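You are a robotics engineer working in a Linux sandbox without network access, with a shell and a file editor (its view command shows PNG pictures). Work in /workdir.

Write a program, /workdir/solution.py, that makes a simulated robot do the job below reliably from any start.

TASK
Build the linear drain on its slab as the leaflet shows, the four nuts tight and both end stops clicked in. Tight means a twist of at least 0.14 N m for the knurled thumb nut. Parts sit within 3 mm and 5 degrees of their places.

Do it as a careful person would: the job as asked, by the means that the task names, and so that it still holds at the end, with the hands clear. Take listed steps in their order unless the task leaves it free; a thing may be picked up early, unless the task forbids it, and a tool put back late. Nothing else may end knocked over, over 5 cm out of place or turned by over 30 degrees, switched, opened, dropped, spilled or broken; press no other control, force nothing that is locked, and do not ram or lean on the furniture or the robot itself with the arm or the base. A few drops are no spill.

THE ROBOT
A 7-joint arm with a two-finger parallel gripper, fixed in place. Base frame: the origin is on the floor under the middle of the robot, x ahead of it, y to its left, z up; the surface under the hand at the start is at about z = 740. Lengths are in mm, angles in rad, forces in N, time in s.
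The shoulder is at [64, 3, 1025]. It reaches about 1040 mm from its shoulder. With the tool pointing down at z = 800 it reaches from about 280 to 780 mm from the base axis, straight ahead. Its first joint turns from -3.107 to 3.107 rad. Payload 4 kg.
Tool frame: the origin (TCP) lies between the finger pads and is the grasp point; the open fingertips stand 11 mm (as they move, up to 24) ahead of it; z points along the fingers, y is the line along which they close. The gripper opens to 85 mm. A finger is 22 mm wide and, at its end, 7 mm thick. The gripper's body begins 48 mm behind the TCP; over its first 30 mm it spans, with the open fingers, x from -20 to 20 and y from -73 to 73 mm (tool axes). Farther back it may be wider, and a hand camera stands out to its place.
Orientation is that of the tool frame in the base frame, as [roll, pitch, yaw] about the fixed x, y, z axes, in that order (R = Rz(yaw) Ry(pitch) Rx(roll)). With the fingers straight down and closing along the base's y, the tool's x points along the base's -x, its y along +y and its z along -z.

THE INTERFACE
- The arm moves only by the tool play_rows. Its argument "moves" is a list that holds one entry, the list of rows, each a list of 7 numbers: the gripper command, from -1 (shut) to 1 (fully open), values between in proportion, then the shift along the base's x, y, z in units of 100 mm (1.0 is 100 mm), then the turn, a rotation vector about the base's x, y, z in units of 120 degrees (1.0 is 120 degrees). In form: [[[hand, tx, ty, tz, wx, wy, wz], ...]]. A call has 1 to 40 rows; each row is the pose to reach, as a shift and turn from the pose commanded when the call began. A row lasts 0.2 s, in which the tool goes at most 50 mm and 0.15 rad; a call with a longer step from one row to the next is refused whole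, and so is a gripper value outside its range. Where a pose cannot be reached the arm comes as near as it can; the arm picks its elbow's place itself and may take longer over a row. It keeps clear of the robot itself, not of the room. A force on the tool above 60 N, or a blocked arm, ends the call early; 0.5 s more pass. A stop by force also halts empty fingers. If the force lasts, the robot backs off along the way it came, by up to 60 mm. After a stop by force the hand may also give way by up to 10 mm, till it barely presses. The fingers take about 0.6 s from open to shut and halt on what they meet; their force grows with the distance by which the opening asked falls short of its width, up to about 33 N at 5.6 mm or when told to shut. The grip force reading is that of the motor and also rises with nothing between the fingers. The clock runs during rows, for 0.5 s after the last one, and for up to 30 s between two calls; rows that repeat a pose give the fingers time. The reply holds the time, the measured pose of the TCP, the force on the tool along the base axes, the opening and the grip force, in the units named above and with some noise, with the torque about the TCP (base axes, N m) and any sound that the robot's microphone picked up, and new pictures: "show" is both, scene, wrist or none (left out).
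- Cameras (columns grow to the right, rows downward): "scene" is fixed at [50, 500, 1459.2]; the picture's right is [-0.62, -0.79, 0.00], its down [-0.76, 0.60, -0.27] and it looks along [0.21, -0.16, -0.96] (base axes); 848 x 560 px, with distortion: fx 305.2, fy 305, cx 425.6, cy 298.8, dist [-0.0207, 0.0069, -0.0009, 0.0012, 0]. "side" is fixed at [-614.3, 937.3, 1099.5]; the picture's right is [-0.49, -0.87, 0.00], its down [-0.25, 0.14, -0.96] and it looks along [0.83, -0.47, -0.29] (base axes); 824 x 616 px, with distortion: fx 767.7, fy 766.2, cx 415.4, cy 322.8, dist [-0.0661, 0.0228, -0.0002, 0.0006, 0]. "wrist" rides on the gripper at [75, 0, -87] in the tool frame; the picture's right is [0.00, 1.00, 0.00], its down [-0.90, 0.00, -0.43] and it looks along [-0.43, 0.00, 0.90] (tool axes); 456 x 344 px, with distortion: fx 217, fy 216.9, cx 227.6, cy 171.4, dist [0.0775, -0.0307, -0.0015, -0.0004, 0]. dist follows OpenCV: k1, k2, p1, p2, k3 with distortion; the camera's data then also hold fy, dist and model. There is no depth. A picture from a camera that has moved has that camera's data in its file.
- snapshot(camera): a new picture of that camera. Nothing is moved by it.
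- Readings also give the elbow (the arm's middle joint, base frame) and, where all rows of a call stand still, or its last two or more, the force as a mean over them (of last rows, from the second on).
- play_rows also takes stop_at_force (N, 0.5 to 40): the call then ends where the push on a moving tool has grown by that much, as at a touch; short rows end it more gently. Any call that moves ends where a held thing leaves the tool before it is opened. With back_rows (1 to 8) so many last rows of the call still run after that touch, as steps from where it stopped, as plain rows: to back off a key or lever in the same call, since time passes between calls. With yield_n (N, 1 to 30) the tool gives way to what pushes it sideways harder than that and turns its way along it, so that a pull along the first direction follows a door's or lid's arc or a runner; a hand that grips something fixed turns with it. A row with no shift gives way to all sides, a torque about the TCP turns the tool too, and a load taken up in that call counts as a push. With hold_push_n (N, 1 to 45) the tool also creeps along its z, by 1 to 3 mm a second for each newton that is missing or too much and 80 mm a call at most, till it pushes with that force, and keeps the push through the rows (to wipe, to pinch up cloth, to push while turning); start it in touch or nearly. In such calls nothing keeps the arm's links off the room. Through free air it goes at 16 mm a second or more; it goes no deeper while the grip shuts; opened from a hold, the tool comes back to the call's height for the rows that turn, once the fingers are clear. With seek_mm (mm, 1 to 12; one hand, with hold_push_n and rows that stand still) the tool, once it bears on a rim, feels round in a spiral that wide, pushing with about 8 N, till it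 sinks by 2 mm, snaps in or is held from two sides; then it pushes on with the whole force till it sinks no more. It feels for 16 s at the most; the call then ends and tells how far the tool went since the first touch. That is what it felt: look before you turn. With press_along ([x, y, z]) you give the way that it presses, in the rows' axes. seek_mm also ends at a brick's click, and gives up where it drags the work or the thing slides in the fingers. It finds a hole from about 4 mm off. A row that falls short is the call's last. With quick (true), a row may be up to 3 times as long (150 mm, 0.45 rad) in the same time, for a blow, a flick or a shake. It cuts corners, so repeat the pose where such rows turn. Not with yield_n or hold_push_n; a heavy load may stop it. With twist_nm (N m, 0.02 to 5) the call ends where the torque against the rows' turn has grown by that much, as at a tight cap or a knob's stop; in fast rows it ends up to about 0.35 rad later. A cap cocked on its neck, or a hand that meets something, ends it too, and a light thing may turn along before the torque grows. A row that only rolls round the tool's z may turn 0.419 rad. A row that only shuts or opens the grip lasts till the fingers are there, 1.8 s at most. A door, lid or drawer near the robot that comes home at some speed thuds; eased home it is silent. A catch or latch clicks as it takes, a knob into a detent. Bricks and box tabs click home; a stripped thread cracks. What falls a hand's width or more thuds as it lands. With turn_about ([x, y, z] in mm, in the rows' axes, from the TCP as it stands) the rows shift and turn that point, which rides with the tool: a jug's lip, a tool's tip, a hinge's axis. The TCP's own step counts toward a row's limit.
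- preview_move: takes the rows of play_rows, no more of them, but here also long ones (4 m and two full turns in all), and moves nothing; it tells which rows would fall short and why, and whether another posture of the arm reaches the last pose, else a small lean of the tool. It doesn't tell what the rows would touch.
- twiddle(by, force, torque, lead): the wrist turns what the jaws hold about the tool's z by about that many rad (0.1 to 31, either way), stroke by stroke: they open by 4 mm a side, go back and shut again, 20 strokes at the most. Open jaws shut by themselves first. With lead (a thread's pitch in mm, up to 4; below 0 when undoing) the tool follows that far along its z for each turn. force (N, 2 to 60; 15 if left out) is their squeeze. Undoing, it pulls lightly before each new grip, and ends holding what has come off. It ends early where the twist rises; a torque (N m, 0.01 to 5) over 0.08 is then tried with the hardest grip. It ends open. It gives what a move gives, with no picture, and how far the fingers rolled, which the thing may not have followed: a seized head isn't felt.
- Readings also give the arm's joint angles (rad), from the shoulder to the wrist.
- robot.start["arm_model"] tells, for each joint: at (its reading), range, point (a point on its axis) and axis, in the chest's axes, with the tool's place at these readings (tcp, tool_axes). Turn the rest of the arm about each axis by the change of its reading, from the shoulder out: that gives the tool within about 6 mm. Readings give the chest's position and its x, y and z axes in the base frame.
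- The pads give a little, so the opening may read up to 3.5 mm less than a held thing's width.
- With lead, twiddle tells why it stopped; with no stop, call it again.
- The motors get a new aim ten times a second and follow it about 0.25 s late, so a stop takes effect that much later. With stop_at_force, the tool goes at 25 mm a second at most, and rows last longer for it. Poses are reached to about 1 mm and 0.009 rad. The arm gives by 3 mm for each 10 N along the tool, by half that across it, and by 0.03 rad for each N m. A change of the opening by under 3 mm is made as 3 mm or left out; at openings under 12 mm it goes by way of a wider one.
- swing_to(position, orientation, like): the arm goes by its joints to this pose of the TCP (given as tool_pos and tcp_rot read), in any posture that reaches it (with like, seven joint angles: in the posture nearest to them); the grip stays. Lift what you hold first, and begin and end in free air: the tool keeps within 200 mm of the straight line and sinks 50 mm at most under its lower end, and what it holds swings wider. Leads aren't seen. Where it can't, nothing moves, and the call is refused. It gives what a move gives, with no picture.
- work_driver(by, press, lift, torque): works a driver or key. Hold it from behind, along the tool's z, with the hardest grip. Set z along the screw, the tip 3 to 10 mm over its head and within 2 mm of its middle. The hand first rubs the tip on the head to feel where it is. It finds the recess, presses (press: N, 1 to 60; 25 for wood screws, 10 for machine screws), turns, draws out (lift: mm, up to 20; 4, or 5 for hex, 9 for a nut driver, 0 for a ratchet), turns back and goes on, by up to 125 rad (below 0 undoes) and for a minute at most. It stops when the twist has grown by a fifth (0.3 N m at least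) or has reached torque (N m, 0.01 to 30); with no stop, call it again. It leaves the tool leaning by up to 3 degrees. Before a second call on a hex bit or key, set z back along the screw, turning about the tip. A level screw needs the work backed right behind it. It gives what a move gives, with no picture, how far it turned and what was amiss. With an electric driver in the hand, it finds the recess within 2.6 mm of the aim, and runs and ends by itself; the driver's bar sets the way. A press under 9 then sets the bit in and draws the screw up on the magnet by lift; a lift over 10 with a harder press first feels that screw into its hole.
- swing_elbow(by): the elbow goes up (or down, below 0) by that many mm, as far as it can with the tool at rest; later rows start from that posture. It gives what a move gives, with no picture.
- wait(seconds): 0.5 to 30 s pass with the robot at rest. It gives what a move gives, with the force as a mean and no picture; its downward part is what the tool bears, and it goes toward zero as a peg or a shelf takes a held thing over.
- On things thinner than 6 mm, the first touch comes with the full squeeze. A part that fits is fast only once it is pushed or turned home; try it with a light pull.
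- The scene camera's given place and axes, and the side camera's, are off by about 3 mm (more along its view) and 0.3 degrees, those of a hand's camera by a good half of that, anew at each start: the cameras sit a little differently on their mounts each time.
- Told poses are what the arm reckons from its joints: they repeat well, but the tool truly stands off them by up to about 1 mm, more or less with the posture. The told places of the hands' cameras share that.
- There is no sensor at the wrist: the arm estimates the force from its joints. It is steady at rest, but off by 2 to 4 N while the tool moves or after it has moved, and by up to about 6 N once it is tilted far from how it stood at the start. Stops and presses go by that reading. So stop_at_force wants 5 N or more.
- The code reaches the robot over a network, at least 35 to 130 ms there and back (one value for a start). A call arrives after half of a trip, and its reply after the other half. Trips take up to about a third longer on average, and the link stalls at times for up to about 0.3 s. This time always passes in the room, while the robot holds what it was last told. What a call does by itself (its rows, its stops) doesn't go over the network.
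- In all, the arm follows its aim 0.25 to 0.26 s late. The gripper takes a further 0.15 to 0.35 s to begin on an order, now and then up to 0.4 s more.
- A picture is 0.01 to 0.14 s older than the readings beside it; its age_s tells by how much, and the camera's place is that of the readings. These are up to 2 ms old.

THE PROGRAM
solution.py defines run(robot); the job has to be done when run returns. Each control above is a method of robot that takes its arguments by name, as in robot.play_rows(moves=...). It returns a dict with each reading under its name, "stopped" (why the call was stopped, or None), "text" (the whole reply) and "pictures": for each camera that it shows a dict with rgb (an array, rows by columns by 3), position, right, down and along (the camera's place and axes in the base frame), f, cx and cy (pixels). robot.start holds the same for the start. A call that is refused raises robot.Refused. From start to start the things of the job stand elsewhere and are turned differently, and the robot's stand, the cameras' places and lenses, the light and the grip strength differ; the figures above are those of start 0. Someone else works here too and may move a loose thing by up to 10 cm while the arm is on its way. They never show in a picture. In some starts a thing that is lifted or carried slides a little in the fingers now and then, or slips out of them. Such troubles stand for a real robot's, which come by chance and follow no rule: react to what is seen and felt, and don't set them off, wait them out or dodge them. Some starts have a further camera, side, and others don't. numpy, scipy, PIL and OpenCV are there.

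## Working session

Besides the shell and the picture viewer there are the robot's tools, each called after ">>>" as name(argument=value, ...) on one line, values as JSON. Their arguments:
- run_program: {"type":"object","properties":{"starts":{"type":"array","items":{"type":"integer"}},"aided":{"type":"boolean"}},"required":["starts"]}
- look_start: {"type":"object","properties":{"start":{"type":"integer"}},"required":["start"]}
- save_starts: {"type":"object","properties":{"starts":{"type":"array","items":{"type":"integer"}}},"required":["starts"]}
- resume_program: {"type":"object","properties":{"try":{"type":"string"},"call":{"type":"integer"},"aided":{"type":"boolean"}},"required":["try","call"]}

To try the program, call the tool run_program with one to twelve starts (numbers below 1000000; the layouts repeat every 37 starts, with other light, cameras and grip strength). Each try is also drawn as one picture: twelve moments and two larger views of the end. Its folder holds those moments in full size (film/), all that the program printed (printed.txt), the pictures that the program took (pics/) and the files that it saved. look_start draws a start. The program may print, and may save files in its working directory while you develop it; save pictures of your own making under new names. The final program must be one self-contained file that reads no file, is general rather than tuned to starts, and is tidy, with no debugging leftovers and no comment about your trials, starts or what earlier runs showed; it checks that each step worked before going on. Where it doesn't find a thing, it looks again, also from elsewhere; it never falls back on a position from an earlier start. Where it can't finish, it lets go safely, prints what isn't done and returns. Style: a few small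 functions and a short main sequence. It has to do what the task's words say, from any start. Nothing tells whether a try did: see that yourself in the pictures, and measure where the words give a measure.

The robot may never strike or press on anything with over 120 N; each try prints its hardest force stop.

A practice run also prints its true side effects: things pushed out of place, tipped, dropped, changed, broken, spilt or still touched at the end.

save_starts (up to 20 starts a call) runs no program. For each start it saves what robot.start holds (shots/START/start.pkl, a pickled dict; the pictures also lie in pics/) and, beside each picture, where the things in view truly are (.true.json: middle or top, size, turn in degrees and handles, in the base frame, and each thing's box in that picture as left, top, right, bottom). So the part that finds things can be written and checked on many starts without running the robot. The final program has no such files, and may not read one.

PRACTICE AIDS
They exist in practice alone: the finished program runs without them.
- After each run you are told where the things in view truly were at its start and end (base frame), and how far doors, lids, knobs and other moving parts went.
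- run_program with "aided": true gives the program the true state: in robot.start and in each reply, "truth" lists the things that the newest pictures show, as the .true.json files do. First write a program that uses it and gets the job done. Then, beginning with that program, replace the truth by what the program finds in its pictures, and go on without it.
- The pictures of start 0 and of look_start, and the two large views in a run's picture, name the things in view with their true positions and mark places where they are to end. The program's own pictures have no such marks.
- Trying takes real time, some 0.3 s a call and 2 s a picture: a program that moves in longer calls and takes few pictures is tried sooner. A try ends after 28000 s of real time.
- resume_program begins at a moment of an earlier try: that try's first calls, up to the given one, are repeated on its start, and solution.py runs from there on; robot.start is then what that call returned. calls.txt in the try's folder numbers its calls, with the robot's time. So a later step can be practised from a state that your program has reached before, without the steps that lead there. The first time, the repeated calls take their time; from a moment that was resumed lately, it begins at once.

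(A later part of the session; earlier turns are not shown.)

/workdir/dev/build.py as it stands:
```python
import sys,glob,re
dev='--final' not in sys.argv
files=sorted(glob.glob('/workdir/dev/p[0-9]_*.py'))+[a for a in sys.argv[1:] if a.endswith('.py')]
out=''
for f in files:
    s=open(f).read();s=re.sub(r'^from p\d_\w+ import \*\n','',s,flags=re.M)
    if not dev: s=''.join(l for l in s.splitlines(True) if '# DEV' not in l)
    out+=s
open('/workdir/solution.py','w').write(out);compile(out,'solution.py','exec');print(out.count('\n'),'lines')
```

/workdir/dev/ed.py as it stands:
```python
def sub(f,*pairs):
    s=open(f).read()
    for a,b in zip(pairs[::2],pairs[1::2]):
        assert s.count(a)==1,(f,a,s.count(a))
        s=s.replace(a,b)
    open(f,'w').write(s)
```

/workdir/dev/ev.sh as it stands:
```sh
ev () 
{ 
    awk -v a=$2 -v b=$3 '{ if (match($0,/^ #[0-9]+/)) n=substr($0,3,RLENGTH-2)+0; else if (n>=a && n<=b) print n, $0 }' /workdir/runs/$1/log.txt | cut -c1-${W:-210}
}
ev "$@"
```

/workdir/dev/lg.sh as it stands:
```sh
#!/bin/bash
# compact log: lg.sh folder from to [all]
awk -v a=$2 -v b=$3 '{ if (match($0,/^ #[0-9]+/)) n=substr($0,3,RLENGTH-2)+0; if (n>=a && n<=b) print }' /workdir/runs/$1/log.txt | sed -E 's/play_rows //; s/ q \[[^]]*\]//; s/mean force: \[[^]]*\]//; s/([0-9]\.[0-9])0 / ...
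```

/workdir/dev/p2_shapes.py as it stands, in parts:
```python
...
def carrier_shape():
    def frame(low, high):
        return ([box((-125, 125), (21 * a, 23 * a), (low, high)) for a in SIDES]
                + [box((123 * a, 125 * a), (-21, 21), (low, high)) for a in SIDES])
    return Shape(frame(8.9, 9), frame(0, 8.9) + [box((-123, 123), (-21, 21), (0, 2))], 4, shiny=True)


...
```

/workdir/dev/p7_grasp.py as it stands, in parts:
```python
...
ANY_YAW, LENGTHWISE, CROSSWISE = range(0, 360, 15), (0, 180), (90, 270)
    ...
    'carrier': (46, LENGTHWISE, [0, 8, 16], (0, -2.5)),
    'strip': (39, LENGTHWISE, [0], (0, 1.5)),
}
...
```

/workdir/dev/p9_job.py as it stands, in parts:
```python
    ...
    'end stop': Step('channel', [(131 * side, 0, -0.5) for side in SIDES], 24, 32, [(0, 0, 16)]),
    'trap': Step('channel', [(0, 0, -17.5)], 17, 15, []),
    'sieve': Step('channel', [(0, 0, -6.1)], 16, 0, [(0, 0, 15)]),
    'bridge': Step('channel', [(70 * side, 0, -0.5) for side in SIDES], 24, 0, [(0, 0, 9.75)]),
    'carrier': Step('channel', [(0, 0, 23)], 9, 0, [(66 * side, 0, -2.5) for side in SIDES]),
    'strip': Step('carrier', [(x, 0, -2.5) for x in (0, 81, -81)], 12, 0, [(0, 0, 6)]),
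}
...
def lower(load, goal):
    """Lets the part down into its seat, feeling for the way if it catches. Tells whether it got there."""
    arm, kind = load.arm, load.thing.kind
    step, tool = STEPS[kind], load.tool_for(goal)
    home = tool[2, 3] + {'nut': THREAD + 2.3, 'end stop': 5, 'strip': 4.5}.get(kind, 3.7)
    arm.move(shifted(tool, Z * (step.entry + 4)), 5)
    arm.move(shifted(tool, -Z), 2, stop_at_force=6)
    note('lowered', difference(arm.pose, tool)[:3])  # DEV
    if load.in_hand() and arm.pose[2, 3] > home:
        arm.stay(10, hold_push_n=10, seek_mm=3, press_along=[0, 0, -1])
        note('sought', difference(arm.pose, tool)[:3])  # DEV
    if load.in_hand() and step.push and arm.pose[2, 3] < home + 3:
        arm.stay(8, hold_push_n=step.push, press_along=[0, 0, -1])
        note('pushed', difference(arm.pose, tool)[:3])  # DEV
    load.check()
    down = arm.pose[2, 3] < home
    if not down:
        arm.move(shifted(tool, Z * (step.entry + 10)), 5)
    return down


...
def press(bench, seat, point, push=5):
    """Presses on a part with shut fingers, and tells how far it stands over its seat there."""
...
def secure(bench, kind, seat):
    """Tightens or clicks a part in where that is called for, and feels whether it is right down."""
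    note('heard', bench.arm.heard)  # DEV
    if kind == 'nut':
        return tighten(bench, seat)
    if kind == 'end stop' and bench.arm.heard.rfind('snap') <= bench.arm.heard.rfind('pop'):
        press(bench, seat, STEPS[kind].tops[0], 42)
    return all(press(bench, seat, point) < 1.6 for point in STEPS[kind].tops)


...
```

```bash
cd /workdir/dev; python3 - <<'EOF'
from ed import sub
sub('p9_job.py',"(0, 0, -17.5)","(0, 0, -18.7)","(0, 0, -6.1)","(0, 0, -7.3)","(66 * side, 0, -2.5)","(66 * side, 0, -0.2)","[(x, 0, -2.5) for x","[(x, 0, -0.2) for x",
"'strip': 4.5}","'strip': 3}","all(press(bench, seat, point) < 1.6 for","all(-3.5 < press(bench, seat, point) < 1.6 for")
sub('p7_grasp.py',"'strip': (39, LENGTHWISE, [0], (0, 1.5))","'strip': (39, LENGTHWISE, [0, 10], (0, 0.5))")
sub('p2_shapes.py',"(-21, 21), (0, 2))]","(-21, 21), (0, 4.3))]")
EOF
python3 build.py
```

```text
1387 lines
```

>>> run_program(starts=[62,63,64,65,66,67,68,69,70,71,72,73])

```text
start 62: the program ran to its end; ended at 1875 s after 548 calls; force stops 0; side effects: none; picture: runs/019_start62/film.png
truly, at the start (base frame, mm): outlet seal middle [532.0, 126.0, 760.0], turned 129.0 degrees; height sleeve middle [679.0, 274.0, 768.0], turned 14.0 degrees; height sleeve middle [659.0, 195.0, 768.0], turned -14.0 degrees; height sleeve middle [639.0, 322.0, 768.0], turned 142.0 degrees; height sleeve middle [623.0, 97.0, 768.0], turned -162.0 degrees; drain channel middle [183.0, 730.0, 779.0], turned 47.0 degrees; support bridge middle [446.0, 220.0, 754.0], turned -32.0 degrees; support bridge middle [738.0, 202.0, 766.0], turned -127.0 degrees; odour trap middle [629.0, 233.0, 765.0], turned -45.0 degrees; hair sieve middle [701.0, 153.0, 767.0], turned -91.0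 degrees; tile carrier middle [270.0, 648.0, 756.0], turned 47.0 degrees; stone strip middle [682.0, 392.0, 758.0], turned 45.0 degrees; stone strip middle [735.0, 339.0, 758.0], turned 45.0 degrees; stone strip middle [778.0, 260.0, 758.0], turned 70.0 degrees; knurled thumb nut middle [524.0, 247.0, 766.0], turned -45.0 degrees; knurled thumb nut middle [564.0, 207.0, 766.0], turned -45.0 degrees
truly, at the end (base frame, mm): outlet seal middle [430.0, 484.0, 779.0], turned -114.0 degrees; height sleeve middle [447.0, 382.0, 776.0], turned 86.0 degrees; height sleeve middle [412.0, 584.0, 776.0], turned -56.0 degrees; height sleeve middle [330.0, 506.0, 776.0], turned -120.0 degrees; height sleeve middle [530.0, 462.0, 776.0], turned -157.0 degrees; drain channel middle [430.0, 485.0, 795.0], turned 134.0 degrees; support bridge middle [446.0, 220.0, 754.0], turned -32.0 degrees; support bridge middle [738.0, 202.0, 766.0], turned -127.0 degrees; odour trap middle [629.0, 233.0, 765.0], turned -45.0 degrees; hair sieve middle [701.0, 153.0, 767.0], turned -91.0 degrees; tile carrier middle [270.0, 648.0, 756.0], turned 47.0 degrees; stone strip middle [682.0, 392.0, 758.0], turned 45.0 degrees; stone strip middle [735.0, 339.0, 758.0], turned 45.0 degrees; stone strip middle [778.0, 260.0, 758.0], turned 70.0 degrees; knurled thumb nut middle [530.0, 462.0, 809.0], turned -60.0 degrees; knurled thumb nut middle [447.0, 383.0, 809.0], turned -45.0 degrees
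Stopped, as the end stop is not fast in its seat. Not done: end stop, end stop, trap, sieve, bridge, bridge, carrier, strip, strip, strip.

start 63: the program ran to its end; ended at 1742 s after 485 calls; force stops 0; side effects: none; picture: runs/019_start63/film.png
truly, at the start (base frame, mm): outlet seal middle [435.0, 286.0, 763.0], turned -45.0 degrees; height sleeve middle [295.0, 194.0, 748.0], turned 132.0 degrees; height sleeve middle [396.0, 164.0, 768.0], turned 49.0 degrees; height sleeve middle [426.0, 73.0, 748.0], turned 136.0 degrees; height sleeve middle [486.0, 93.0, 768.0], turned 51.0 degrees; drain channel middle [23.0, 721.0, 779.0], turned 45.0 degrees; support bridge middle [619.0, 193.0, 760.0], turned -31.0 degrees; support bridge middle [573.0, 231.0, 766.0], turned 90.0 degrees; odour trap middle [488.0, 233.0, 765.0], turned -45.0 degrees; hair sieve middle [528.0, 170.0, 767.0], turned 50.0 degrees; tile carrier middle [108.0, 637.0, 756.0], turned 45.0 degrees; stone strip middle [541.0, 392.0, 758.0], turned 45.0 degrees; stone strip middle [594.0, 339.0, 758.0], turned 45.0 degrees; stone strip middle [655.0, 279.0, 758.0], turned -49.0 degrees; knurled thumb nut middle [383.0, 247.0, 766.0], turned -45.0 degrees; knurled thumb nut middle [422.0, 207.0, 766.0], turned -45.0 degrees
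truly, at the end (base frame, mm): outlet seal middle [289.0, 483.0, 779.0], turned -27.0 degrees; height sleeve middle [190.0, 506.0, 776.0], turned 60.0 degrees; height sleeve middle [308.0, 383.0, 776.0], turned 77.0 degrees; height sleeve middle [271.0, 584.0, 776.0], turned -168.0 degrees; height sleeve middle [389.0, 462.0, 776.0], turned 79.0 degrees; drain channel middle [290.0, 483.0, 795.0], turned 134.0 degrees; support bridge middle [619.0, 193.0, 760.0], turned -31.0 degrees; support bridge middle [573.0, 231.0, 766.0], turned 90.0 degrees; odour trap middle [488.0, 233.0, 765.0], turned -45.0 degrees; hair sieve middle [528.0, 170.0, 767.0], turned 50.0 degrees; tile carrier middle [108.0, 637.0, 756.0], turned 45.0 degrees; stone strip middle [541.0, 392.0, 758.0], turned 45.0 degrees; stone strip middle [594.0, 339.0, 758.0], turned 45.0 degrees; stone strip middle [655.0, 279.0, 758.0], turned -49.0 degrees; knurled thumb nut middle [307.0, 383.0, 809.0], turned -50.0 degrees; knurled thumb nut middle [272.0, 584.0, 809.0], turned -28.0 degrees
Stopped, as the end stop is not fast in its seat. Not done: end stop, end stop, trap, sieve, bridge, bridge, carrier, strip, strip, strip.

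start 64: the program ran to its end; ended at 1836 s after 525 calls; force stops 0; side effects: none; picture: runs/019_start64/film.png
truly, at the start (base frame, mm): outlet seal middle [541.0, 322.0, 763.0], turned -45.0 degrees; height sleeve middle [570.0, 420.0, 756.0], turned 0.0 degrees; height sleeve middle [691.0, 189.0, 756.0], turned 81.0 degrees; height sleeve middle [548.0, 134.0, 768.0], turned -26.0 degrees; height sleeve middle [613.0, 112.0, 756.0], turned 143.0 degrees; drain channel middle [134.0, 771.0, 779.0], turned 45.0 degrees; support bridge middle [762.0, 238.0, 748.0], turned -154.0 degrees; support bridge middle [664.0, 296.0, 766.0], turned -151.0 degrees; odour trap middle [594.0, 269.0, 765.0], turned -45.0 degrees; hair sieve middle [647.0, 216.0, 767.0], turned -45.0 degrees; tile carrier middle [189.0, 633.0, 756.0], turned -141.0 degrees; stone strip middle [647.0, 428.0, 758.0], turned 45.0 degrees; stone strip middle [700.0, 375.0, 758.0], turned 45.0 degrees; stone strip middle [753.0, 322.0, 758.0], turned 45.0 degrees; knurled thumb nut middle [489.0, 282.0, 766.0], turned -45.0 degrees; knurled thumb nut middle [528.0, 243.0, 766.0], turned -45.0 degrees
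truly, at the end (base frame, mm): outlet seal middle [393.0, 519.0, 779.0], turned -29.0 degrees; height sleeve middle [294.0, 541.0, 776.0], turned 81.0 degrees; height sleeve middle [412.0, 418.0, 776.0], turned 138.0 degrees; height sleeve middle [493.0, 499.0, 776.0], turned 3.0 degrees; height sleeve middle [374.0, 620.0, 776.0], turned 168.0 degrees; drain channel middle [394.0, 519.0, 795.0], turned 134.0 degrees; support bridge middle [762.0, 238.0, 748.0], turned -154.0 degrees; support bridge middle [664.0, 296.0, 766.0], turned -151.0 degrees; odour trap middle [594.0, 269.0, 765.0], turned -45.0 degrees; hair sieve middle [647.0, 216.0, 767.0], turned -45.0 degrees; tile carrier middle [189.0, 633.0, 756.0], turned -141.0 degrees; stone strip middle [647.0, 428.0, 758.0], turned 45.0 degrees; stone strip middle [700.0, 375.0, 758.0], turned 45.0 degrees; stone strip middle [753.0, 322.0, 758.0], turned 45.0 degrees; knurled thumb nut middle [412.0, 418.0, 809.0], turned -51.0 degrees; knurled thumb nut middle [493.0, 498.0, 809.0], turned -56.0 degrees
Stopped, as the end stop is not fast in its seat. Not done: end stop, end stop, trap, sieve, bridge, bridge, carrier, strip, strip, strip.

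start 65: the program ran to its end; ended at 1801 s after 520 calls; force stops 0; side effects: none; picture: runs/019_start65/film.png
truly, at the start (base frame, mm): outlet seal middle [436.0, 300.0, 763.0], turned -111.0 degrees; height sleeve middle [326.0, 156.0, 748.0], turned 139.0 degrees; height sleeve middle [558.0, 210.0, 768.0], turned 163.0 degrees; height sleeve middle [572.0, 257.0, 768.0], turned -141.0 degrees; height sleeve middle [560.0, 100.0, 748.0], turned -131.0 degrees; drain channel middle [28.0, 735.0, 779.0], turned 45.0 degrees; support bridge middle [303.0, 236.0, 748.0], turned -14.0 degrees; support bridge middle [606.0, 155.0, 748.0], turned -158.0 degrees; odour trap middle [451.0, 83.0, 765.0], turned 55.0 degrees; hair sieve middle [491.0, 219.0, 767.0], turned -114.0 degrees; tile carrier middle [113.0, 651.0, 756.0], turned 45.0 degrees; stone strip middle [541.0, 392.0, 758.0], turned 45.0 degrees; stone strip middle [594.0, 339.0, 758.0], turned 45.0 degrees; stone strip middle [647.0, 286.0, 758.0], turned 45.0 degrees; knurled thumb nut middle [364.0, 270.0, 763.0], turned 143.0 degrees; knurled thumb nut middle [422.0, 207.0, 766.0], turned -45.0 degrees
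truly, at the end (base frame, mm): outlet seal middle [288.0, 484.0, 779.0], turned -88.0 degrees; height sleeve middle [307.0, 383.0, 776.0], turned -64.0 degrees; height sleeve middle [190.0, 506.0, 776.0], turned -151.0 degrees; height sleeve middle [388.0, 462.0, 776.0], turned -111.0 degrees; height sleeve middle [271.0, 584.0, 776.0], turned 33.0 degrees; drain channel middle [288.0, 485.0, 795.0], turned 134.0 degrees; support bridge middle [303.0, 236.0, 748.0], turned -14.0 degrees; support bridge middle [606.0, 155.0, 748.0], turned -158.0 degrees; odour trap middle [451.0, 83.0, 765.0], turned 55.0 degrees; hair sieve middle [491.0, 219.0, 767.0], turned -114.0 degrees; tile carrier middle [113.0, 651.0, 756.0], turned 45.0 degrees; stone strip middle [541.0, 392.0, 758.0], turned 45.0 degrees; stone strip middle [594.0, 339.0, 758.0], turned 45.0 degrees; stone strip middle [647.0, 286.0, 758.0], turned 45.0 degrees; knurled thumb nut middle [189.0, 506.0, 809.0], turned -39.0 degrees; knurled thumb nut middle [389.0, 462.0, 809.0], turned -40.0 degrees
Stopped, as the end stop is not fast in its seat. Not done: end stop, end stop, trap, sieve, bridge, bridge, carrier, strip, strip, strip.

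start 66: the program ran to its end; ended at 1868 s after 535 calls; force stops 0; side effects: none; picture: runs/019_start66/film.png
truly, at the start (base frame, mm): outlet seal middle [541.0, 251.0, 763.0], turned -45.0 degrees; height sleeve middle [388.0, 203.0, 748.0], turned 73.0 degrees; height sleeve middle [693.0, 181.0, 768.0], turned -62.0 degrees; height sleeve middle [534.0, 98.0, 768.0], turned -45.0 degrees; height sleeve middle [578.0, 30.0, 768.0], turned 49.0 degrees; drain channel middle [172.0, 693.0, 776.0], turned 48.0 degrees; support bridge middle [667.0, 244.0, 766.0], turned 42.0 degrees; support bridge middle [827.0, 241.0, 748.0], turned 90.0 degrees; odour trap middle [594.0, 198.0, 765.0], turned -45.0 degrees; hair sieve middle [695.0, 92.0, 757.0], turned -148.0 degrees; tile carrier middle [238.0, 593.0, 756.0], turned 45.0 degrees; stone strip middle [647.0, 357.0, 758.0], turned 45.0 degrees; stone strip middle [700.0, 304.0, 758.0], turned 45.0 degrees; stone strip middle [753.0, 251.0, 758.0], turned 45.0 degrees; knurled thumb nut middle [489.0, 211.0, 766.0], turned -45.0 degrees; knurled thumb nut middle [528.0, 172.0, 766.0], turned -45.0 degrees
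truly, at the end (base frame, mm): outlet seal middle [392.0, 451.0, 779.0], turned -8.0 degrees; height sleeve middle [292.0, 474.0, 776.0], turned 13.0 degrees; height sleeve middle [410.0, 349.0, 776.0], turned -31.0 degrees; height sleeve middle [491.0, 428.0, 776.0], turned -32.0 degrees; height sleeve middle [374.0, 552.0, 776.0], turned 96.0 degrees; drain channel middle [391.0, 451.0, 795.0], turned 134.0 degrees; support bridge middle [667.0, 244.0, 766.0], turned 42.0 degrees; support bridge middle [827.0, 241.0, 748.0], turned 90.0 degrees; odour trap middle [594.0, 198.0, 765.0], turned -45.0 degrees; hair sieve middle [695.0, 92.0, 757.0], turned -148.0 degrees; tile carrier middle [238.0, 593.0, 756.0], turned 45.0 degrees; stone strip middle [647.0, 357.0, 758.0], turned 45.0 degrees; stone strip middle [700.0, 304.0, 758.0], turned 45.0 degrees; stone strip middle [753.0, 251.0, 758.0], turned 45.0 degrees; knurled thumb nut middle [409.0, 350.0, 809.0], turned -51.0 degrees; knurled thumb nut middle [492.0, 428.0, 809.0], turned -54.0 degrees
Stopped, as the end stop is not fast in its seat. Not done: end stop, end stop, trap, sieve, bridge, bridge, carrier, strip, strip, strip.

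start 67: the program ran to its end; ended at 1861 s after 550 calls; force stops 0; side effects: none; picture: runs/019_start67/film.png
truly, at the start (base frame, mm): outlet seal middle [435.0, 286.0, 763.0], turned -45.0 degrees; height sleeve middle [329.0, 160.0, 748.0], turned -41.0 degrees; height sleeve middle [461.0, 33.0, 748.0], turned 54.0 degrees; height sleeve middle [525.0, 200.0, 768.0], turned -154.0 degrees; height sleeve middle [390.0, 185.0, 768.0], turned 33.0 degrees; drain channel middle [17.0, 718.0, 779.0], turned 45.0 degrees; support bridge middle [557.0, 263.0, 766.0], turned -45.0 degrees; support bridge middle [597.0, 223.0, 766.0], turned -45.0 degrees; odour trap middle [488.0, 233.0, 765.0], turned -45.0 degrees; hair sieve middle [564.0, 166.0, 767.0], turned 63.0 degrees; tile carrier middle [102.0, 634.0, 756.0], turned 45.0 degrees; stone strip middle [541.0, 392.0, 758.0], turned 45.0 degrees; stone strip middle [594.0, 339.0, 758.0], turned 45.0 degrees; stone strip middle [688.0, 274.0, 758.0], turned 136.0 degrees; knurled thumb nut middle [383.0, 247.0, 766.0], turned -45.0 degrees; knurled thumb nut middle [422.0, 207.0, 766.0], turned -45.0 degrees
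truly, at the end (base frame, mm): outlet seal middle [286.0, 487.0, 779.0], turned -20.0 degrees; height sleeve middle [268.0, 587.0, 776.0], turned 43.0 degrees; height sleeve middle [186.0, 509.0, 776.0], turned 148.0 degrees; height sleeve middle [304.0, 386.0, 776.0], turned -94.0 degrees; height sleeve middle [385.0, 464.0, 776.0], turned 62.0 degrees; drain channel middle [286.0, 486.0, 795.0], turned 133.0 degrees; support bridge middle [557.0, 263.0, 766.0], turned -45.0 degrees; support bridge middle [597.0, 223.0, 766.0], turned -45.0 degrees; odour trap middle [488.0, 233.0, 765.0], turned -45.0 degrees; hair sieve middle [564.0, 166.0, 767.0], turned 63.0 degrees; tile carrier middle [102.0, 634.0, 756.0], turned 45.0 degrees; stone strip middle [541.0, 392.0, 758.0], turned 45.0 degrees; stone strip middle [594.0, 339.0, 758.0], turned 45.0 degrees; stone strip middle [688.0, 274.0, 758.0], turned 136.0 degrees; knurled thumb nut middle [186.0, 508.0, 809.0], turned -37.0 degrees; knurled thumb nut middle [268.0, 587.0, 809.0], turned -47.0 degrees
Stopped, as the end stop is not fast in its seat. Not done: end stop, end stop, trap, sieve, bridge, bridge, carrier, strip, strip, strip.

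start 68: the program ran to its end; ended at 1755 s after 498 calls; force stops 0; side effects: none; picture: runs/019_start68/film.png
truly, at the start (base frame, mm): outlet seal middle [541.0, 251.0, 763.0], turned -45.0 degrees; height sleeve middle [429.0, 189.0, 768.0], turned -113.0 degrees; height sleeve middle [703.0, 132.0, 756.0], turned -153.0 degrees; height sleeve middle [598.0, 25.0, 756.0], turned -148.0 degrees; height sleeve middle [777.0, 175.0, 748.0], turned -126.0 degrees; drain channel middle [154.0, 704.0, 779.0], turned 44.0 degrees; support bridge middle [663.0, 228.0, 766.0], turned -45.0 degrees; support bridge middle [472.0, 126.0, 760.0], turned -164.0 degrees; odour trap middle [594.0, 198.0, 765.0], turned -45.0 degrees; hair sieve middle [647.0, 145.0, 767.0], turned -45.0 degrees; tile carrier middle [279.0, 665.0, 756.0], turned 39.0 degrees; stone strip middle [647.0, 357.0, 758.0], turned 45.0 degrees; stone strip middle [700.0, 304.0, 758.0], turned 45.0 degrees; stone strip middle [753.0, 251.0, 758.0], turned 45.0 degrees; knurled thumb nut middle [469.0, 233.0, 763.0], turned 98.0 degrees; knurled thumb nut middle [528.0, 172.0, 766.0], turned -45.0 degrees
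truly, at the end (base frame, mm): outlet seal middle [393.0, 452.0, 779.0], turned -18.0 degrees; height sleeve middle [492.0, 430.0, 776.0], turned -105.0 degrees; height sleeve middle [374.0, 552.0, 776.0], turned -131.0 degrees; height sleeve middle [411.0, 352.0, 776.0], turned -107.0 degrees; height sleeve middle [293.0, 474.0, 776.0], turned -166.0 degrees; drain channel middle [394.0, 451.0, 795.0], turned 134.0 degrees; support bridge middle [663.0, 228.0, 766.0], turned -45.0 degrees; support bridge middle [472.0, 126.0, 760.0], turned -164.0 degrees; odour trap middle [594.0, 198.0, 765.0], turned -45.0 degrees; hair sieve middle [647.0, 145.0, 767.0], turned -45.0 degrees; tile carrier middle [279.0, 665.0, 756.0], turned 39.0 degrees; stone strip middle [647.0, 357.0, 758.0], turned 45.0 degrees; stone strip middle [700.0, 304.0, 758.0], turned 45.0 degrees; stone strip middle [753.0, 251.0, 758.0], turned 45.0 degrees; knurled thumb nut middle [293.0, 473.0, 809.0], turned -47.0 degrees; knurled thumb nut middle [375.0, 552.0, 809.0], turned -26.0 degrees
Stopped, as the end stop is not fast in its seat. Not done: end stop, end stop, trap, sieve, bridge, bridge, carrier, strip, strip, strip.

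start 69: the program ran to its end; ended at 307 s after 122 calls; force stops 0; side effects: none; picture: runs/019_start69/film.png
truly, at the start (base frame, mm): outlet seal middle [271.0, 175.0, 759.0], turned -25.0 degrees; height sleeve middle [600.0, 158.0, 748.0], turned 44.0 degrees; height sleeve middle [361.0, 274.0, 768.0], turned -160.0 degrees; height sleeve middle [353.0, 97.0, 768.0], turned 172.0 degrees; height sleeve middle [524.0, 149.0, 768.0], turned 141.0 degrees; drain channel middle [10.0, 704.0, 779.0], turned 42.0 degrees; support bridge middle [434.0, 84.0, 766.0], turned 118.0 degrees; support bridge middle [550.0, 189.0, 766.0], turned -44.0 degrees; odour trap middle [393.0, 231.0, 765.0], turned 30.0 degrees; hair sieve middle [474.0, 135.0, 767.0], turned 50.0 degrees; tile carrier middle [91.0, 616.0, 756.0], turned 42.0 degrees; stone strip middle [490.0, 357.0, 758.0], turned 46.0 degrees; stone strip middle [544.0, 305.0, 758.0], turned 46.0 degrees; stone strip middle [599.0, 254.0, 758.0], turned 46.0 degrees; knurled thumb nut middle [335.0, 208.0, 766.0], turned -44.0 degrees; knurled thumb nut middle [376.0, 169.0, 766.0], turned -44.0 degrees
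truly, at the end (base frame, mm): outlet seal middle [275.0, 173.0, 759.0], turned -17.0 degrees; height sleeve middle [600.0, 158.0, 748.0], turned 44.0 degrees; height sleeve middle [363.0, 273.0, 768.0], turned -159.0 degrees; height sleeve middle [355.0, 96.0, 768.0], turned 173.0 degrees; height sleeve middle [526.0, 149.0, 768.0], turned 142.0 degrees; drain channel middle [10.0, 704.0, 779.0], turned 42.0 degrees; support bridge middle [437.0, 83.0, 766.0], turned 118.0 degrees; support bridge middle [552.0, 189.0, 766.0], turned -43.0 degrees; odour trap middle [395.0, 230.0, 765.0], turned 31.0 degrees; hair sieve middle [476.0, 134.0, 767.0], turned 51.0 degrees; tile carrier middle [91.0, 616.0, 756.0], turned 42.0 degrees; stone strip middle [491.0, 356.0, 758.0], turned 47.0 degrees; stone strip middle [546.0, 305.0, 758.0], turned 47.0 degrees; stone strip middle [600.0, 254.0, 758.0], turned 47.0 degrees; knurled thumb nut middle [337.0, 206.0, 766.0], turned -43.0 degrees; knurled thumb nut middle [378.0, 168.0, 766.0], turned -43.0 degrees
Stopped, as the seal is not in the fingers. Not done: seal, sleeve, sleeve, sleeve, sleeve, channel, nut, nut, nut, nut, end stop, end stop, trap, sieve, bridge, bridge, carrier, strip, strip, strip.

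start 70: the program ran to its end; ended at 1788 s after 485 calls; force stops 0; side effects: none; picture: runs/019_start70/film.png
truly, at the start (base frame, mm): outlet seal middle [448.0, 333.0, 763.0], turned 26.0 degrees; height sleeve middle [334.0, 225.0, 748.0], turned -123.0 degrees; height sleeve middle [400.0, 206.0, 768.0], turned 54.0 degrees; height sleeve middle [469.0, 93.0, 748.0], turned -30.0 degrees; height sleeve middle [512.0, 137.0, 768.0], turned -56.0 degrees; drain channel middle [63.0, 758.0, 779.0], turned 44.0 degrees; support bridge middle [593.0, 298.0, 766.0], turned -45.0 degrees; support bridge middle [640.0, 243.0, 766.0], turned 113.0 degrees; odour trap middle [523.0, 269.0, 765.0], turned -45.0 degrees; hair sieve middle [590.0, 185.0, 767.0], turned 84.0 degrees; tile carrier middle [147.0, 671.0, 756.0], turned 44.0 degrees; stone strip middle [576.0, 428.0, 758.0], turned 45.0 degrees; stone strip middle [629.0, 375.0, 758.0], turned 45.0 degrees; stone strip middle [682.0, 322.0, 758.0], turned 45.0 degrees; knurled thumb nut middle [418.0, 282.0, 766.0], turned -45.0 degrees; knurled thumb nut middle [458.0, 243.0, 766.0], turned -45.0 degrees
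truly, at the end (base frame, mm): outlet seal middle [320.0, 516.0, 779.0], turned 43.0 degrees; height sleeve middle [305.0, 618.0, 776.0], turned 163.0 degrees; height sleeve middle [337.0, 416.0, 776.0], turned 81.0 degrees; height sleeve middle [221.0, 540.0, 776.0], turned 116.0 degrees; height sleeve middle [420.0, 493.0, 776.0], turned -13.0 degrees; drain channel middle [321.0, 516.0, 795.0], turned 133.0 degrees; support bridge middle [593.0, 298.0, 766.0], turned -45.0 degrees; support bridge middle [640.0, 243.0, 766.0], turned 113.0 degrees; odour trap middle [523.0, 269.0, 765.0], turned -45.0 degrees; hair sieve middle [590.0, 185.0, 767.0], turned 84.0 degrees; tile carrier middle [147.0, 671.0, 756.0], turned 44.0 degrees; stone strip middle [576.0, 428.0, 758.0], turned 45.0 degrees; stone strip middle [629.0, 375.0, 758.0], turned 45.0 degrees; stone strip middle [682.0, 322.0, 758.0], turned 45.0 degrees; knurled thumb nut middle [221.0, 540.0, 809.0], turned -43.0 degrees; knurled thumb nut middle [305.0, 617.0, 809.0], turned -25.0 degrees
Stopped, as the end stop is not fast in its seat. Not done: end stop, end stop, trap, sieve, bridge, bridge, carrier, strip, strip, strip.

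start 71: the program ran to its end; ended at 1993 s after 572 calls; force stops 0; side effects: none; picture: runs/019_start71/film.png
truly, at the start (base frame, mm): outlet seal middle [306.0, 291.0, 758.0], turned -158.0 degrees; height sleeve middle [394.0, 162.0, 748.0], turned -30.0 degrees; height sleeve middle [332.0, 337.0, 748.0], turned 47.0 degrees; height sleeve middle [470.0, 132.0, 768.0], turned 67.0 degrees; height sleeve middle [558.0, 180.0, 748.0], turned -145.0 degrees; drain channel middle [52.0, 809.0, 779.0], turned 46.0 degrees; support bridge middle [547.0, 313.0, 766.0], turned 60.0 degrees; support bridge middle [597.0, 294.0, 766.0], turned -45.0 degrees; odour trap middle [488.0, 304.0, 765.0], turned -45.0 degrees; hair sieve middle [507.0, 223.0, 767.0], turned -25.0 degrees; tile carrier middle [139.0, 726.0, 756.0], turned 46.0 degrees; stone strip middle [541.0, 463.0, 758.0], turned 45.0 degrees; stone strip middle [594.0, 410.0, 758.0], turned 45.0 degrees; stone strip middle [647.0, 357.0, 758.0], turned 45.0 degrees; knurled thumb nut middle [383.0, 317.0, 766.0], turned -45.0 degrees; knurled thumb nut middle [422.0, 278.0, 766.0], turned -45.0 degrees
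truly, at the end (base frame, mm): outlet seal middle [287.0, 556.0, 779.0], turned -111.0 degrees; height sleeve middle [267.0, 657.0, 776.0], turned 102.0 degrees; height sleeve middle [307.0, 456.0, 776.0], turned -30.0 degrees; height sleeve middle [387.0, 537.0, 776.0], turned 117.0 degrees; height sleeve middle [187.0, 575.0, 776.0], turned -2.0 degrees; drain channel middle [287.0, 556.0, 795.0], turned 135.0 degrees; support bridge middle [547.0, 313.0, 766.0], turned 60.0 degrees; support bridge middle [597.0, 294.0, 766.0], turned -45.0 degrees; odour trap middle [488.0, 304.0, 765.0], turned -45.0 degrees; hair sieve middle [507.0, 223.0, 767.0], turned -25.0 degrees; tile carrier middle [139.0, 726.0, 756.0], turned 46.0 degrees; stone strip middle [541.0, 463.0, 758.0], turned 45.0 degrees; stone strip middle [594.0, 410.0, 758.0], turned 45.0 degrees; stone strip middle [647.0, 357.0, 758.0], turned 45.0 degrees; knurled thumb nut middle [307.0, 456.0, 809.0], turned -49.0 degrees; knurled thumb nut middle [388.0, 537.0, 809.0], turned -35.0 degrees
Stopped, as the arm did not get there with the end stop. Not done: end stop, end stop, trap, sieve, bridge, bridge, carrier, strip, strip, strip.

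start 72: the program ran to its end; ended at 1857 s after 536 calls; force stops 0; side effects: none; picture: runs/019_start72/film.png
truly, at the start (base frame, mm): outlet seal middle [400.0, 251.0, 763.0], turned -45.0 degrees; height sleeve middle [410.0, 61.0, 768.0], turned 179.0 degrees; height sleeve middle [298.0, 178.0, 768.0], turned 14.0 degrees; height sleeve middle [387.0, 113.0, 768.0], turned -47.0 degrees; height sleeve middle [463.0, 4.0, 748.0], turned -149.0 degrees; drain channel middle [19.0, 708.0, 779.0], turned 46.0 degrees; support bridge middle [522.0, 228.0, 766.0], turned -45.0 degrees; support bridge middle [561.0, 188.0, 766.0], turned -45.0 degrees; odour trap middle [455.0, 187.0, 765.0], turned -138.0 degrees; hair sieve middle [559.0, 94.0, 757.0], turned 38.0 degrees; tile carrier middle [105.0, 625.0, 756.0], turned 46.0 degrees; stone strip middle [506.0, 357.0, 758.0], turned 45.0 degrees; stone strip middle [559.0, 304.0, 758.0], turned 45.0 degrees; stone strip middle [612.0, 251.0, 758.0], turned 45.0 degrees; knurled thumb nut middle [347.0, 211.0, 766.0], turned -45.0 degrees; knurled thumb nut middle [387.0, 172.0, 766.0], turned -45.0 degrees
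truly, at the end (base frame, mm): outlet seal middle [254.0, 449.0, 779.0], turned -4.0 degrees; height sleeve middle [272.0, 349.0, 776.0], turned -138.0 degrees; height sleeve middle [236.0, 550.0, 776.0], turned 47.0 degrees; height sleeve middle [354.0, 427.0, 776.0], turned -2.0 degrees; height sleeve middle [154.0, 471.0, 776.0], turned 88.0 degrees; drain channel middle [253.0, 449.0, 795.0], turned 134.0 degrees; support bridge middle [522.0, 228.0, 766.0], turned -45.0 degrees; support bridge middle [561.0, 188.0, 766.0], turned -45.0 degrees; odour trap middle [455.0, 187.0, 765.0], turned -138.0 degrees; hair sieve middle [559.0, 94.0, 757.0], turned 38.0 degrees; tile carrier middle [105.0, 625.0, 756.0], turned 46.0 degrees; stone strip middle [506.0, 357.0, 758.0], turned 45.0 degrees; stone strip middle [559.0, 304.0, 758.0], turned 45.0 degrees; stone strip middle [612.0, 251.0, 758.0], turned 45.0 degrees; knurled thumb nut middle [236.0, 550.0, 809.0], turned -33.0 degrees; knurled thumb nut middle [272.0, 348.0, 809.0], turned -49.0 degrees
Stopped, as the end stop is not fast in its seat. Not done: end stop, end stop, trap, sieve, bridge, bridge, carrier, strip, strip, strip.

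start 73: the program ran to its end; ended at 2937 s after 1038 calls; force stops 0; side effects: none; picture: runs/019_start73/film.png
truly, at the start (base frame, mm): outlet seal middle [400.0, 322.0, 763.0], turned -45.0 degrees; height sleeve middle [611.0, 234.0, 748.0], turned 46.0 degrees; height sleeve middle [260.0, 261.0, 748.0], turned 60.0 degrees; height sleeve middle [533.0, 293.0, 768.0], turned -97.0 degrees; height sleeve middle [482.0, 149.0, 768.0], turned 45.0 degrees; drain channel middle [-7.0, 771.0, 779.0], turned 45.0 degrees; support bridge middle [308.0, 218.0, 760.0], turned -16.0 degrees; support bridge middle [561.0, 259.0, 766.0], turned -45.0 degrees; odour trap middle [453.0, 269.0, 765.0], turned -45.0 degrees; hair sieve middle [517.0, 190.0, 767.0], turned -174.0 degrees; tile carrier middle [78.0, 686.0, 756.0], turned 45.0 degrees; stone strip middle [506.0, 428.0, 758.0], turned 45.0 degrees; stone strip middle [559.0, 375.0, 758.0], turned 45.0 degrees; stone strip middle [612.0, 322.0, 758.0], turned 45.0 degrees; knurled thumb nut middle [320.0, 329.0, 754.0], turned 162.0 degrees; knurled thumb nut middle [387.0, 243.0, 766.0], turned -45.0 degrees
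truly, at the end (base frame, mm): outlet seal middle [254.0, 523.0, 779.0], turned -14.0 degrees; height sleeve middle [154.0, 543.0, 776.0], turned -104.0 degrees; height sleeve middle [234.0, 624.0, 776.0], turned -15.0 degrees; height sleeve middle [274.0, 423.0, 776.0], turned -71.0 degrees; height sleeve middle [354.0, 503.0, 776.0], turned 93.0 degrees; drain channel middle [255.0, 523.0, 795.0], turned 135.0 degrees; support bridge middle [308.0, 218.0, 760.0], turned -16.0 degrees; support bridge middle [561.0, 259.0, 766.0], turned -45.0 degrees; odour trap middle [453.0, 269.0, 765.0], turned -45.0 degrees; hair sieve middle [517.0, 190.0, 767.0], turned -174.0 degrees; tile carrier middle [78.0, 686.0, 756.0], turned 45.0 degrees; stone strip middle [506.0, 428.0, 758.0], turned 45.0 degrees; stone strip middle [559.0, 375.0, 758.0], turned 45.0 degrees; stone strip middle [612.0, 322.0, 758.0], turned 45.0 degrees; knurled thumb nut middle [235.0, 623.0, 809.0], turned 23.0 degrees; knurled thumb nut middle [355.0, 503.0, 809.0], turned -83.0 degrees
Stopped, as the nut does not stay where it is put. Not done: nut, end stop, end stop, trap, sieve, bridge, bridge, carrier, strip, strip, strip.
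```

```bash
cd /workdir/runs
for s in 019*; do echo -n "${s#019_start}: "; grep "^pressed" $s/log.txt | cut -d' ' -f2 | head -7 | tr '\n' ' '; grep MISHAP $s/log.txt | sed 's/MISHAP //; s/^the //' | uniq -c | head -4 | tr -s ' ' | tr '\n' ';' | cut -c1-170; echo; done; cd ../dev; n=$(grep "STATE.*built 10" ../runs/019_start63/log.txt | cut -d' ' -f2); W=190 ./lg.sh 019_start63 $((n+10)) $((n+32)) | grep -v "^refit\|^host"
```

```text
62: -0.31 -0.23 -0.28 0.00 2.09 2.20 2.24  2 sleeve is not in the fingers; 10 end stop is not fast in its seat;

63: 0.10 0.11 0.00 -0.18 2.00 2.06 1.77  10 end stop is not fast in its seat;

64: 0.42 0.55 0.49 0.52 2.43 2.23 2.32  10 end stop is not fast in its seat;

65: 0.05 0.35 0.09 0.39 2.26 2.46 2.33  1 sleeve is not in the fingers; 1 fingers did not get round the sleeve; 1 sleeve is not in the fingers; 3 end stop is not fast in its seat;

66: -0.42 0.07 -0.85 -0.26 1.70 1.81 1.65  10 end stop is not fast in its seat;

67: 0.24 -0.05 0.20 0.10 2.28 2.12 1.92  10 end stop is not fast in its seat;

68: 0.19 0.33 0.63 0.37 2.28 2.11 2.00  10 end stop is not fast in its seat;

69:  10 seal is not in the fingers;

70: -0.43 -0.04 -0.07 -0.08 1.97 1.98 1.83  10 end stop is not fast in its seat;

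71: 0.31 0.76 0.29 0.33 2.11 2.32 2.47  4 end stop is not fast in its seat; 1 arm did not get there with the end stop; 2 end stop is not fast in its seat; 1 arm did not get there with the end stop;

72: 0.12 0.48 0.18 0.45 2.39 2.61 2.41  10 end stop is not fast in its seat;

73: 0.77 0.65 0.78  4 nut does not stay where it is put; 2 no nut is to be seen; 1 nut does not stay where it is put; 1 no nut is to be seen;

held end stop [-0.05 0.19 -0.01 -0.05] 0.75 [-0.05 0.19 -0.01 -0.05] 0.75
 #279 t1328.0 [384.1 395.1 865.9] F [3.1 1.4 -0.7] w 10.0 g 31.7 
 #280 {'stop_at_force': 6} t1329.8 [384.4 395.5 860.9] F [1.4 0.6 -0.7] w 10.0 g 32.2 stopped in row 6: the force on the tool changed by as much as was asked STOP
lowered [0.26 0.48 22.81]
 #281 {'hold_push_n': 10, 'seek_mm': 3, 'press_along': [0, 0, -1]} t1336.3 [384.1 394.9 839.1] F [2.8 1.9 1.5] w 10.0 g 31.8  | the tool went since the first touch: [-0.3, -0.5, -21.7] | sto
sought [-0.04 -0.12 1.01]
 #282 {'hold_push_n': 32, 'press_along': [0, 0, -1]} t1338.5 [383.7 395. 837.8] F [-6.1 -4.7 32.] w 10.0 g 32.2  | heard: snap 
pushed [-0.44 -0.02 -0.29]
 #283 t1340.9 [383.7 395. 837.8] F [1.8 2.3 1.] w 24.0 g 0.0  
 #284 t1342.4 [384.3 395.4 851.4] F [2.6 0.8 -1.5] w 24.0 g 0.0 
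short [-0.47 -0.43 16.83]
 #285 t1344.7 [349.3 352.5 869.9] F [2.8 1.1 -0.6] w 84.8 g 0.1  
inspected end stop [-0.02 0.41 0.04 -0.06] 0.93
heard snap
 #287 t1349.0 [384.5 394.7 867.1] F [1. -1.3 2.] w 0.0 g 25.8  
 #288 {'stop_at_force': 6} t1351.1 [384.6 394.6 853.] F [1.1 0.1 4.5] w 0.0 g 21.8 
 #289 {'hold_push_n': 5} t1353.3 [384.7 394.5 853.] F [1.3 -0.1 4.8] w 0.0 g 21.8  
pressed 2.00
 #290 t1355.3 [384.5 394.6 875.6] F [1.2 1.1 0.2] w 0.0 g 26.2 
MISHAP the end stop is not fast in its seat
 #291 t1358.3 [349.7 353.8 879.3] F [2.5 1.7 -1.] w 85.2 g 0.0  
building <end stop [383.9 395.3 811.8] z[-0. -0. 1.] x-44.1 s0.91> 0.07 24 24 45.86 45.87
 #293 t1361.5 [383.9 394.8 856.8] F [0.8 1.4 -1.5] w 85.2 g 0.2  
 #295 t1364.1 [384.6 395.1 856.8] F [0.8 0.4 0.1] w 23.6 g 0.1  
 #296 {'stop_at_force': 8} t1365.9 [384. 395. 838.1] F [1.9 0.9 0.1] w 23.6 g 0.0 
 #297 t1367.5 [383.9 395.2 838.3] F [0.7 0.8 -0.8] w 10.0 g 31.8  
 #298 t1368.8 [384.1 394.8 857.5] F [0.6 1.3 -1.5] w 10.0 g 31.9 heard: pop 
 #299 t1370.7 [383.8 394.5 868.8] F [1.1 1.7 0.] w 10.0 g 31.3 
held end stop [0.18 0.11 -0.4 -0.26] 0.79 [0.18 0.11 -0.4 -0.26] 0.79
```

```bash
cd /workdir/dev; W=200 ./lg.sh 019_start69 32 42 | grep -v "^refit <[^s]" | head -12; echo 73; n=$(grep "STATE.*built 9" ../runs/019_start73/log.txt | cut -d' ' -f2); W=215 ./ev.sh 019_start73 $n $((n+45)) | grep -v "refit <[^n]" | head -17; echo 62; grep -B7 -m1 "MISHAP the sleeve" ../runs/019_start62/log.txt | cut -c1-200 | grep -v show; echo 71; grep -B4 -m1 "did not get there" ../runs/019_start71/log.txt | cut -c1-200
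```

```text
 #32 t122.7 [255.2 160.7 843.7] F [-1. -1.4 0.9] w 85.1 g 0.1  
refit <seal [270.1 173.8 758.5] z[-0.36 -0.05 0.93] x-132.3 s0.71> [-0.52 0.13 -0.23 -0.36 -0.62 -0.04]
turning <seal [270.1 173.8 758.5] z[-0.36 -0.05 0.93] x-132.3 s0.71> 1.22 56.2 70 tool [0.14 -0.99 -0. -0.26 -0.04 -0.97] <seal [317.4 342.8 771.3] z[-0. 0. 1.] x-112.1 s1.00> [-0.52 -0.3 -0.8]
 #34 t127.2 [270.3 173.2 804.7] F [-1.1 -1.2 0.3] w 85.1 g 0.2  
refit <seal [269.9 173.9 759.1] z[-0.36 -0.05 0.93] x-135.6 s0.68> [-0.18 0.14 0.57 1.27 0.62 -2.85]
refit <seal [270.3 174. 759.3] z[-0.36 -0.05 0.93] x-135.1 s0.72> [0.31 0.03 0.2 -0.1 -0.18 0.42]
 #36 t129.8 [270.5 173.3 806.1] F [-1.1 -2.3 0.8] w 70.0 g 0.1  
 #37 {'stop_at_force': 8} t132.1 [270.4 173.9 775.8] F [-1.1 -2.1 0.9] w 70.0 g 0.0 
 #38 t134.3 [269.7 173.8 777.4] F [-2. -1.3 6.2] w 31.9 g 19.7  
MISHAP the seal is not in the fingers
 #39 t136.3 [269.8 173.7 777.5] F [-0.9 -0.9 0.9] w 70.0 g 0.1  
 #40 t137.9 [270.4 174.5 806.3] F [-1.2 -1.5 0.8] w 70.0 g 0.0 
73
291 STATE 291 built 9 loose 9 cpu 89
303 found nut [205.48 250.91 755.29] 0.37 <nut [197.8 257.7 750.] z[0.67 -0.7 -0.26] x137.0 s0.65>
303 found nut [243.98 205.41 755.29] 0.35 <nut [244. 206. 754.8] z[-0.09 0.39 0.92] x117.4 s0.45>
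303 found nut [215.98 240.41 755.29] 0.33 <nut [218.4 239.6 754.] z[-0.02 -0.38 0.92] x-86.4 s0.40>
303 found nut [233.48 215.91 755.29] 0.28 <nut [243.8 206.4 754.9] z[-0.36 0.35 0.87] x147.5 s0.46>
303 found nut [226.48 229.91 755.29] 0.28 <nut [218.3 239.6 753.9] z[-0.02 -0.38 0.92] x-86.4 s0.40>
303 found nut [621.98 464.41 755.29] 0.26 <nut [625.8 475.4 754.1] z[-0.64 -0.62 -0.46] x33.9 s0.58>
303 found nut [611.48 474.91 755.29] 0.24 <nut [620.7 480.3 754.4] z[-0.63 -0.62 -0.46] x53.8 s0.71>
303 found nut [415.48 432.91 755.29] 0.23 <nut [412. 431.4 767.9] z[0.68 -0.68 -0.26] x135.1 s0.33>
303 found nut [404.98 422.41 755.29] 0.22 <nut [412. 431.4 767.8] z[0.69 -0.68 -0.26] x134.9 s0.33>
305 refit <nut [620.2 481.6 753.8] z[-0.57 -0.53 -0.63] x51.1 s0.26> [-0.43 1.22 -0.65 8.48 -7.57 -1.41]
305 found nut [658.73 366.07 755.29] 0.25 <nut [653. 362.4 754.3] z[0.71 0.63 -0.32] x-133.9 s0.41>
305 found nut [732.23 373.07 755.29] 0.23 <nut [740.3 367.1 754.] z[0.13 0.9 -0.42] x-98.2 s0.68>
305 found nut [669.23 376.57 755.29] 0.21 <nut [661.7 366.9 751.1] z[-0.71 -0.63 0.32] x-147.2 s0.39>
305 found nut [683.23 380.07 755.29] 0.19 <nut [685.4 378.6 754.9] z[0.06 0.42 0.91] x89.2 s0.26>
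305 found nut [616.73 467.57 755.29] 0.19 <nut [626.7 465.7 750.7] z[-0.71 -0.71 -0.] x45.0 s0.53>
305 found nut [641.23 443.07 755.29] 0.18 <nut [641.9 450.5 750.7] z[-0.71 -0.71 -0.] x44.8 s0.51>
62
refit <sleeve [623.6 95.8 768.4] z[0. -0. 1.] x88.0 s0.91> [0.25 -0.28 -0.01 0. 0. -1.58]
refit <sleeve [623.6 95.8 768.4] z[-0. 0. 1.] x88.9 s0.95> [-0.02 0.03 0.01 -0. -0. 0.92]
 #53 play_rows t170.7 [623.9 95.9 814.] F [-0.3 -0.2 0.6] w 30.90 g 0.10 q [0.1 0.8 -0.1 1.3 0.1 1. 0.3] mean force: [-0.16, 0.03, 0.22] 
 #54 play_rows {'stop_at_force': 8} t172.5 [623.8 95.9 793.6] F [-0.1 0.1 0.] w 30.90 g 0.00 q [0.1 0.9 -0.1 1.4 0.1 0.9 0.3] 
 #55 play_rows t174.2 [623.9 95.9 793.8] F [0. -0.3 0.6] w 17.60 g 35.70 q [0.1 0.9 -0.1 1.4 0.1 0.9 0.3] mean force: [-0.09, -0.11, 0.39] 
 #56 play_rows t175.6 [623.3 95.8 814.5] F [-0.5 -1.3 0.] w 17.60 g 35.70 q [0.1 0.8 -0.1 1.3 0.1 1. 0.3] 
 #57 play_rows t179.2 [532.8 467.1 859.6] F [-1. -0.4 0.3] w 0.00 g 29.10 q [0.7 1. -0.1 0.8 0.1 1.3 -0.] stopped in row 16: the held thing left the tool; the commanded pose is now the measured one ST
MISHAP the sleeve is not in the fingers
71
 #432 play_rows t1706.4 [379.5 462.7 851.2] F [0.3 -2.9 -10.9] w 10.30 g 29.80 q [0.9 0.8 -0.1 1.3 0.1 1. -0.2] heard: pop 
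short [0.18 1.17 4.96]
 #433 play_rows t1708.2 [379.7 465.6 873.3] F [-1.3 -0.3 0.] w 9.90 g 29.50 q [0.9 0.8 -0.1 1.3 0.1 1.1 -0.2] 
short [0.36 -1.44 -5.14]
MISHAP the arm did not get there with the end stop
```

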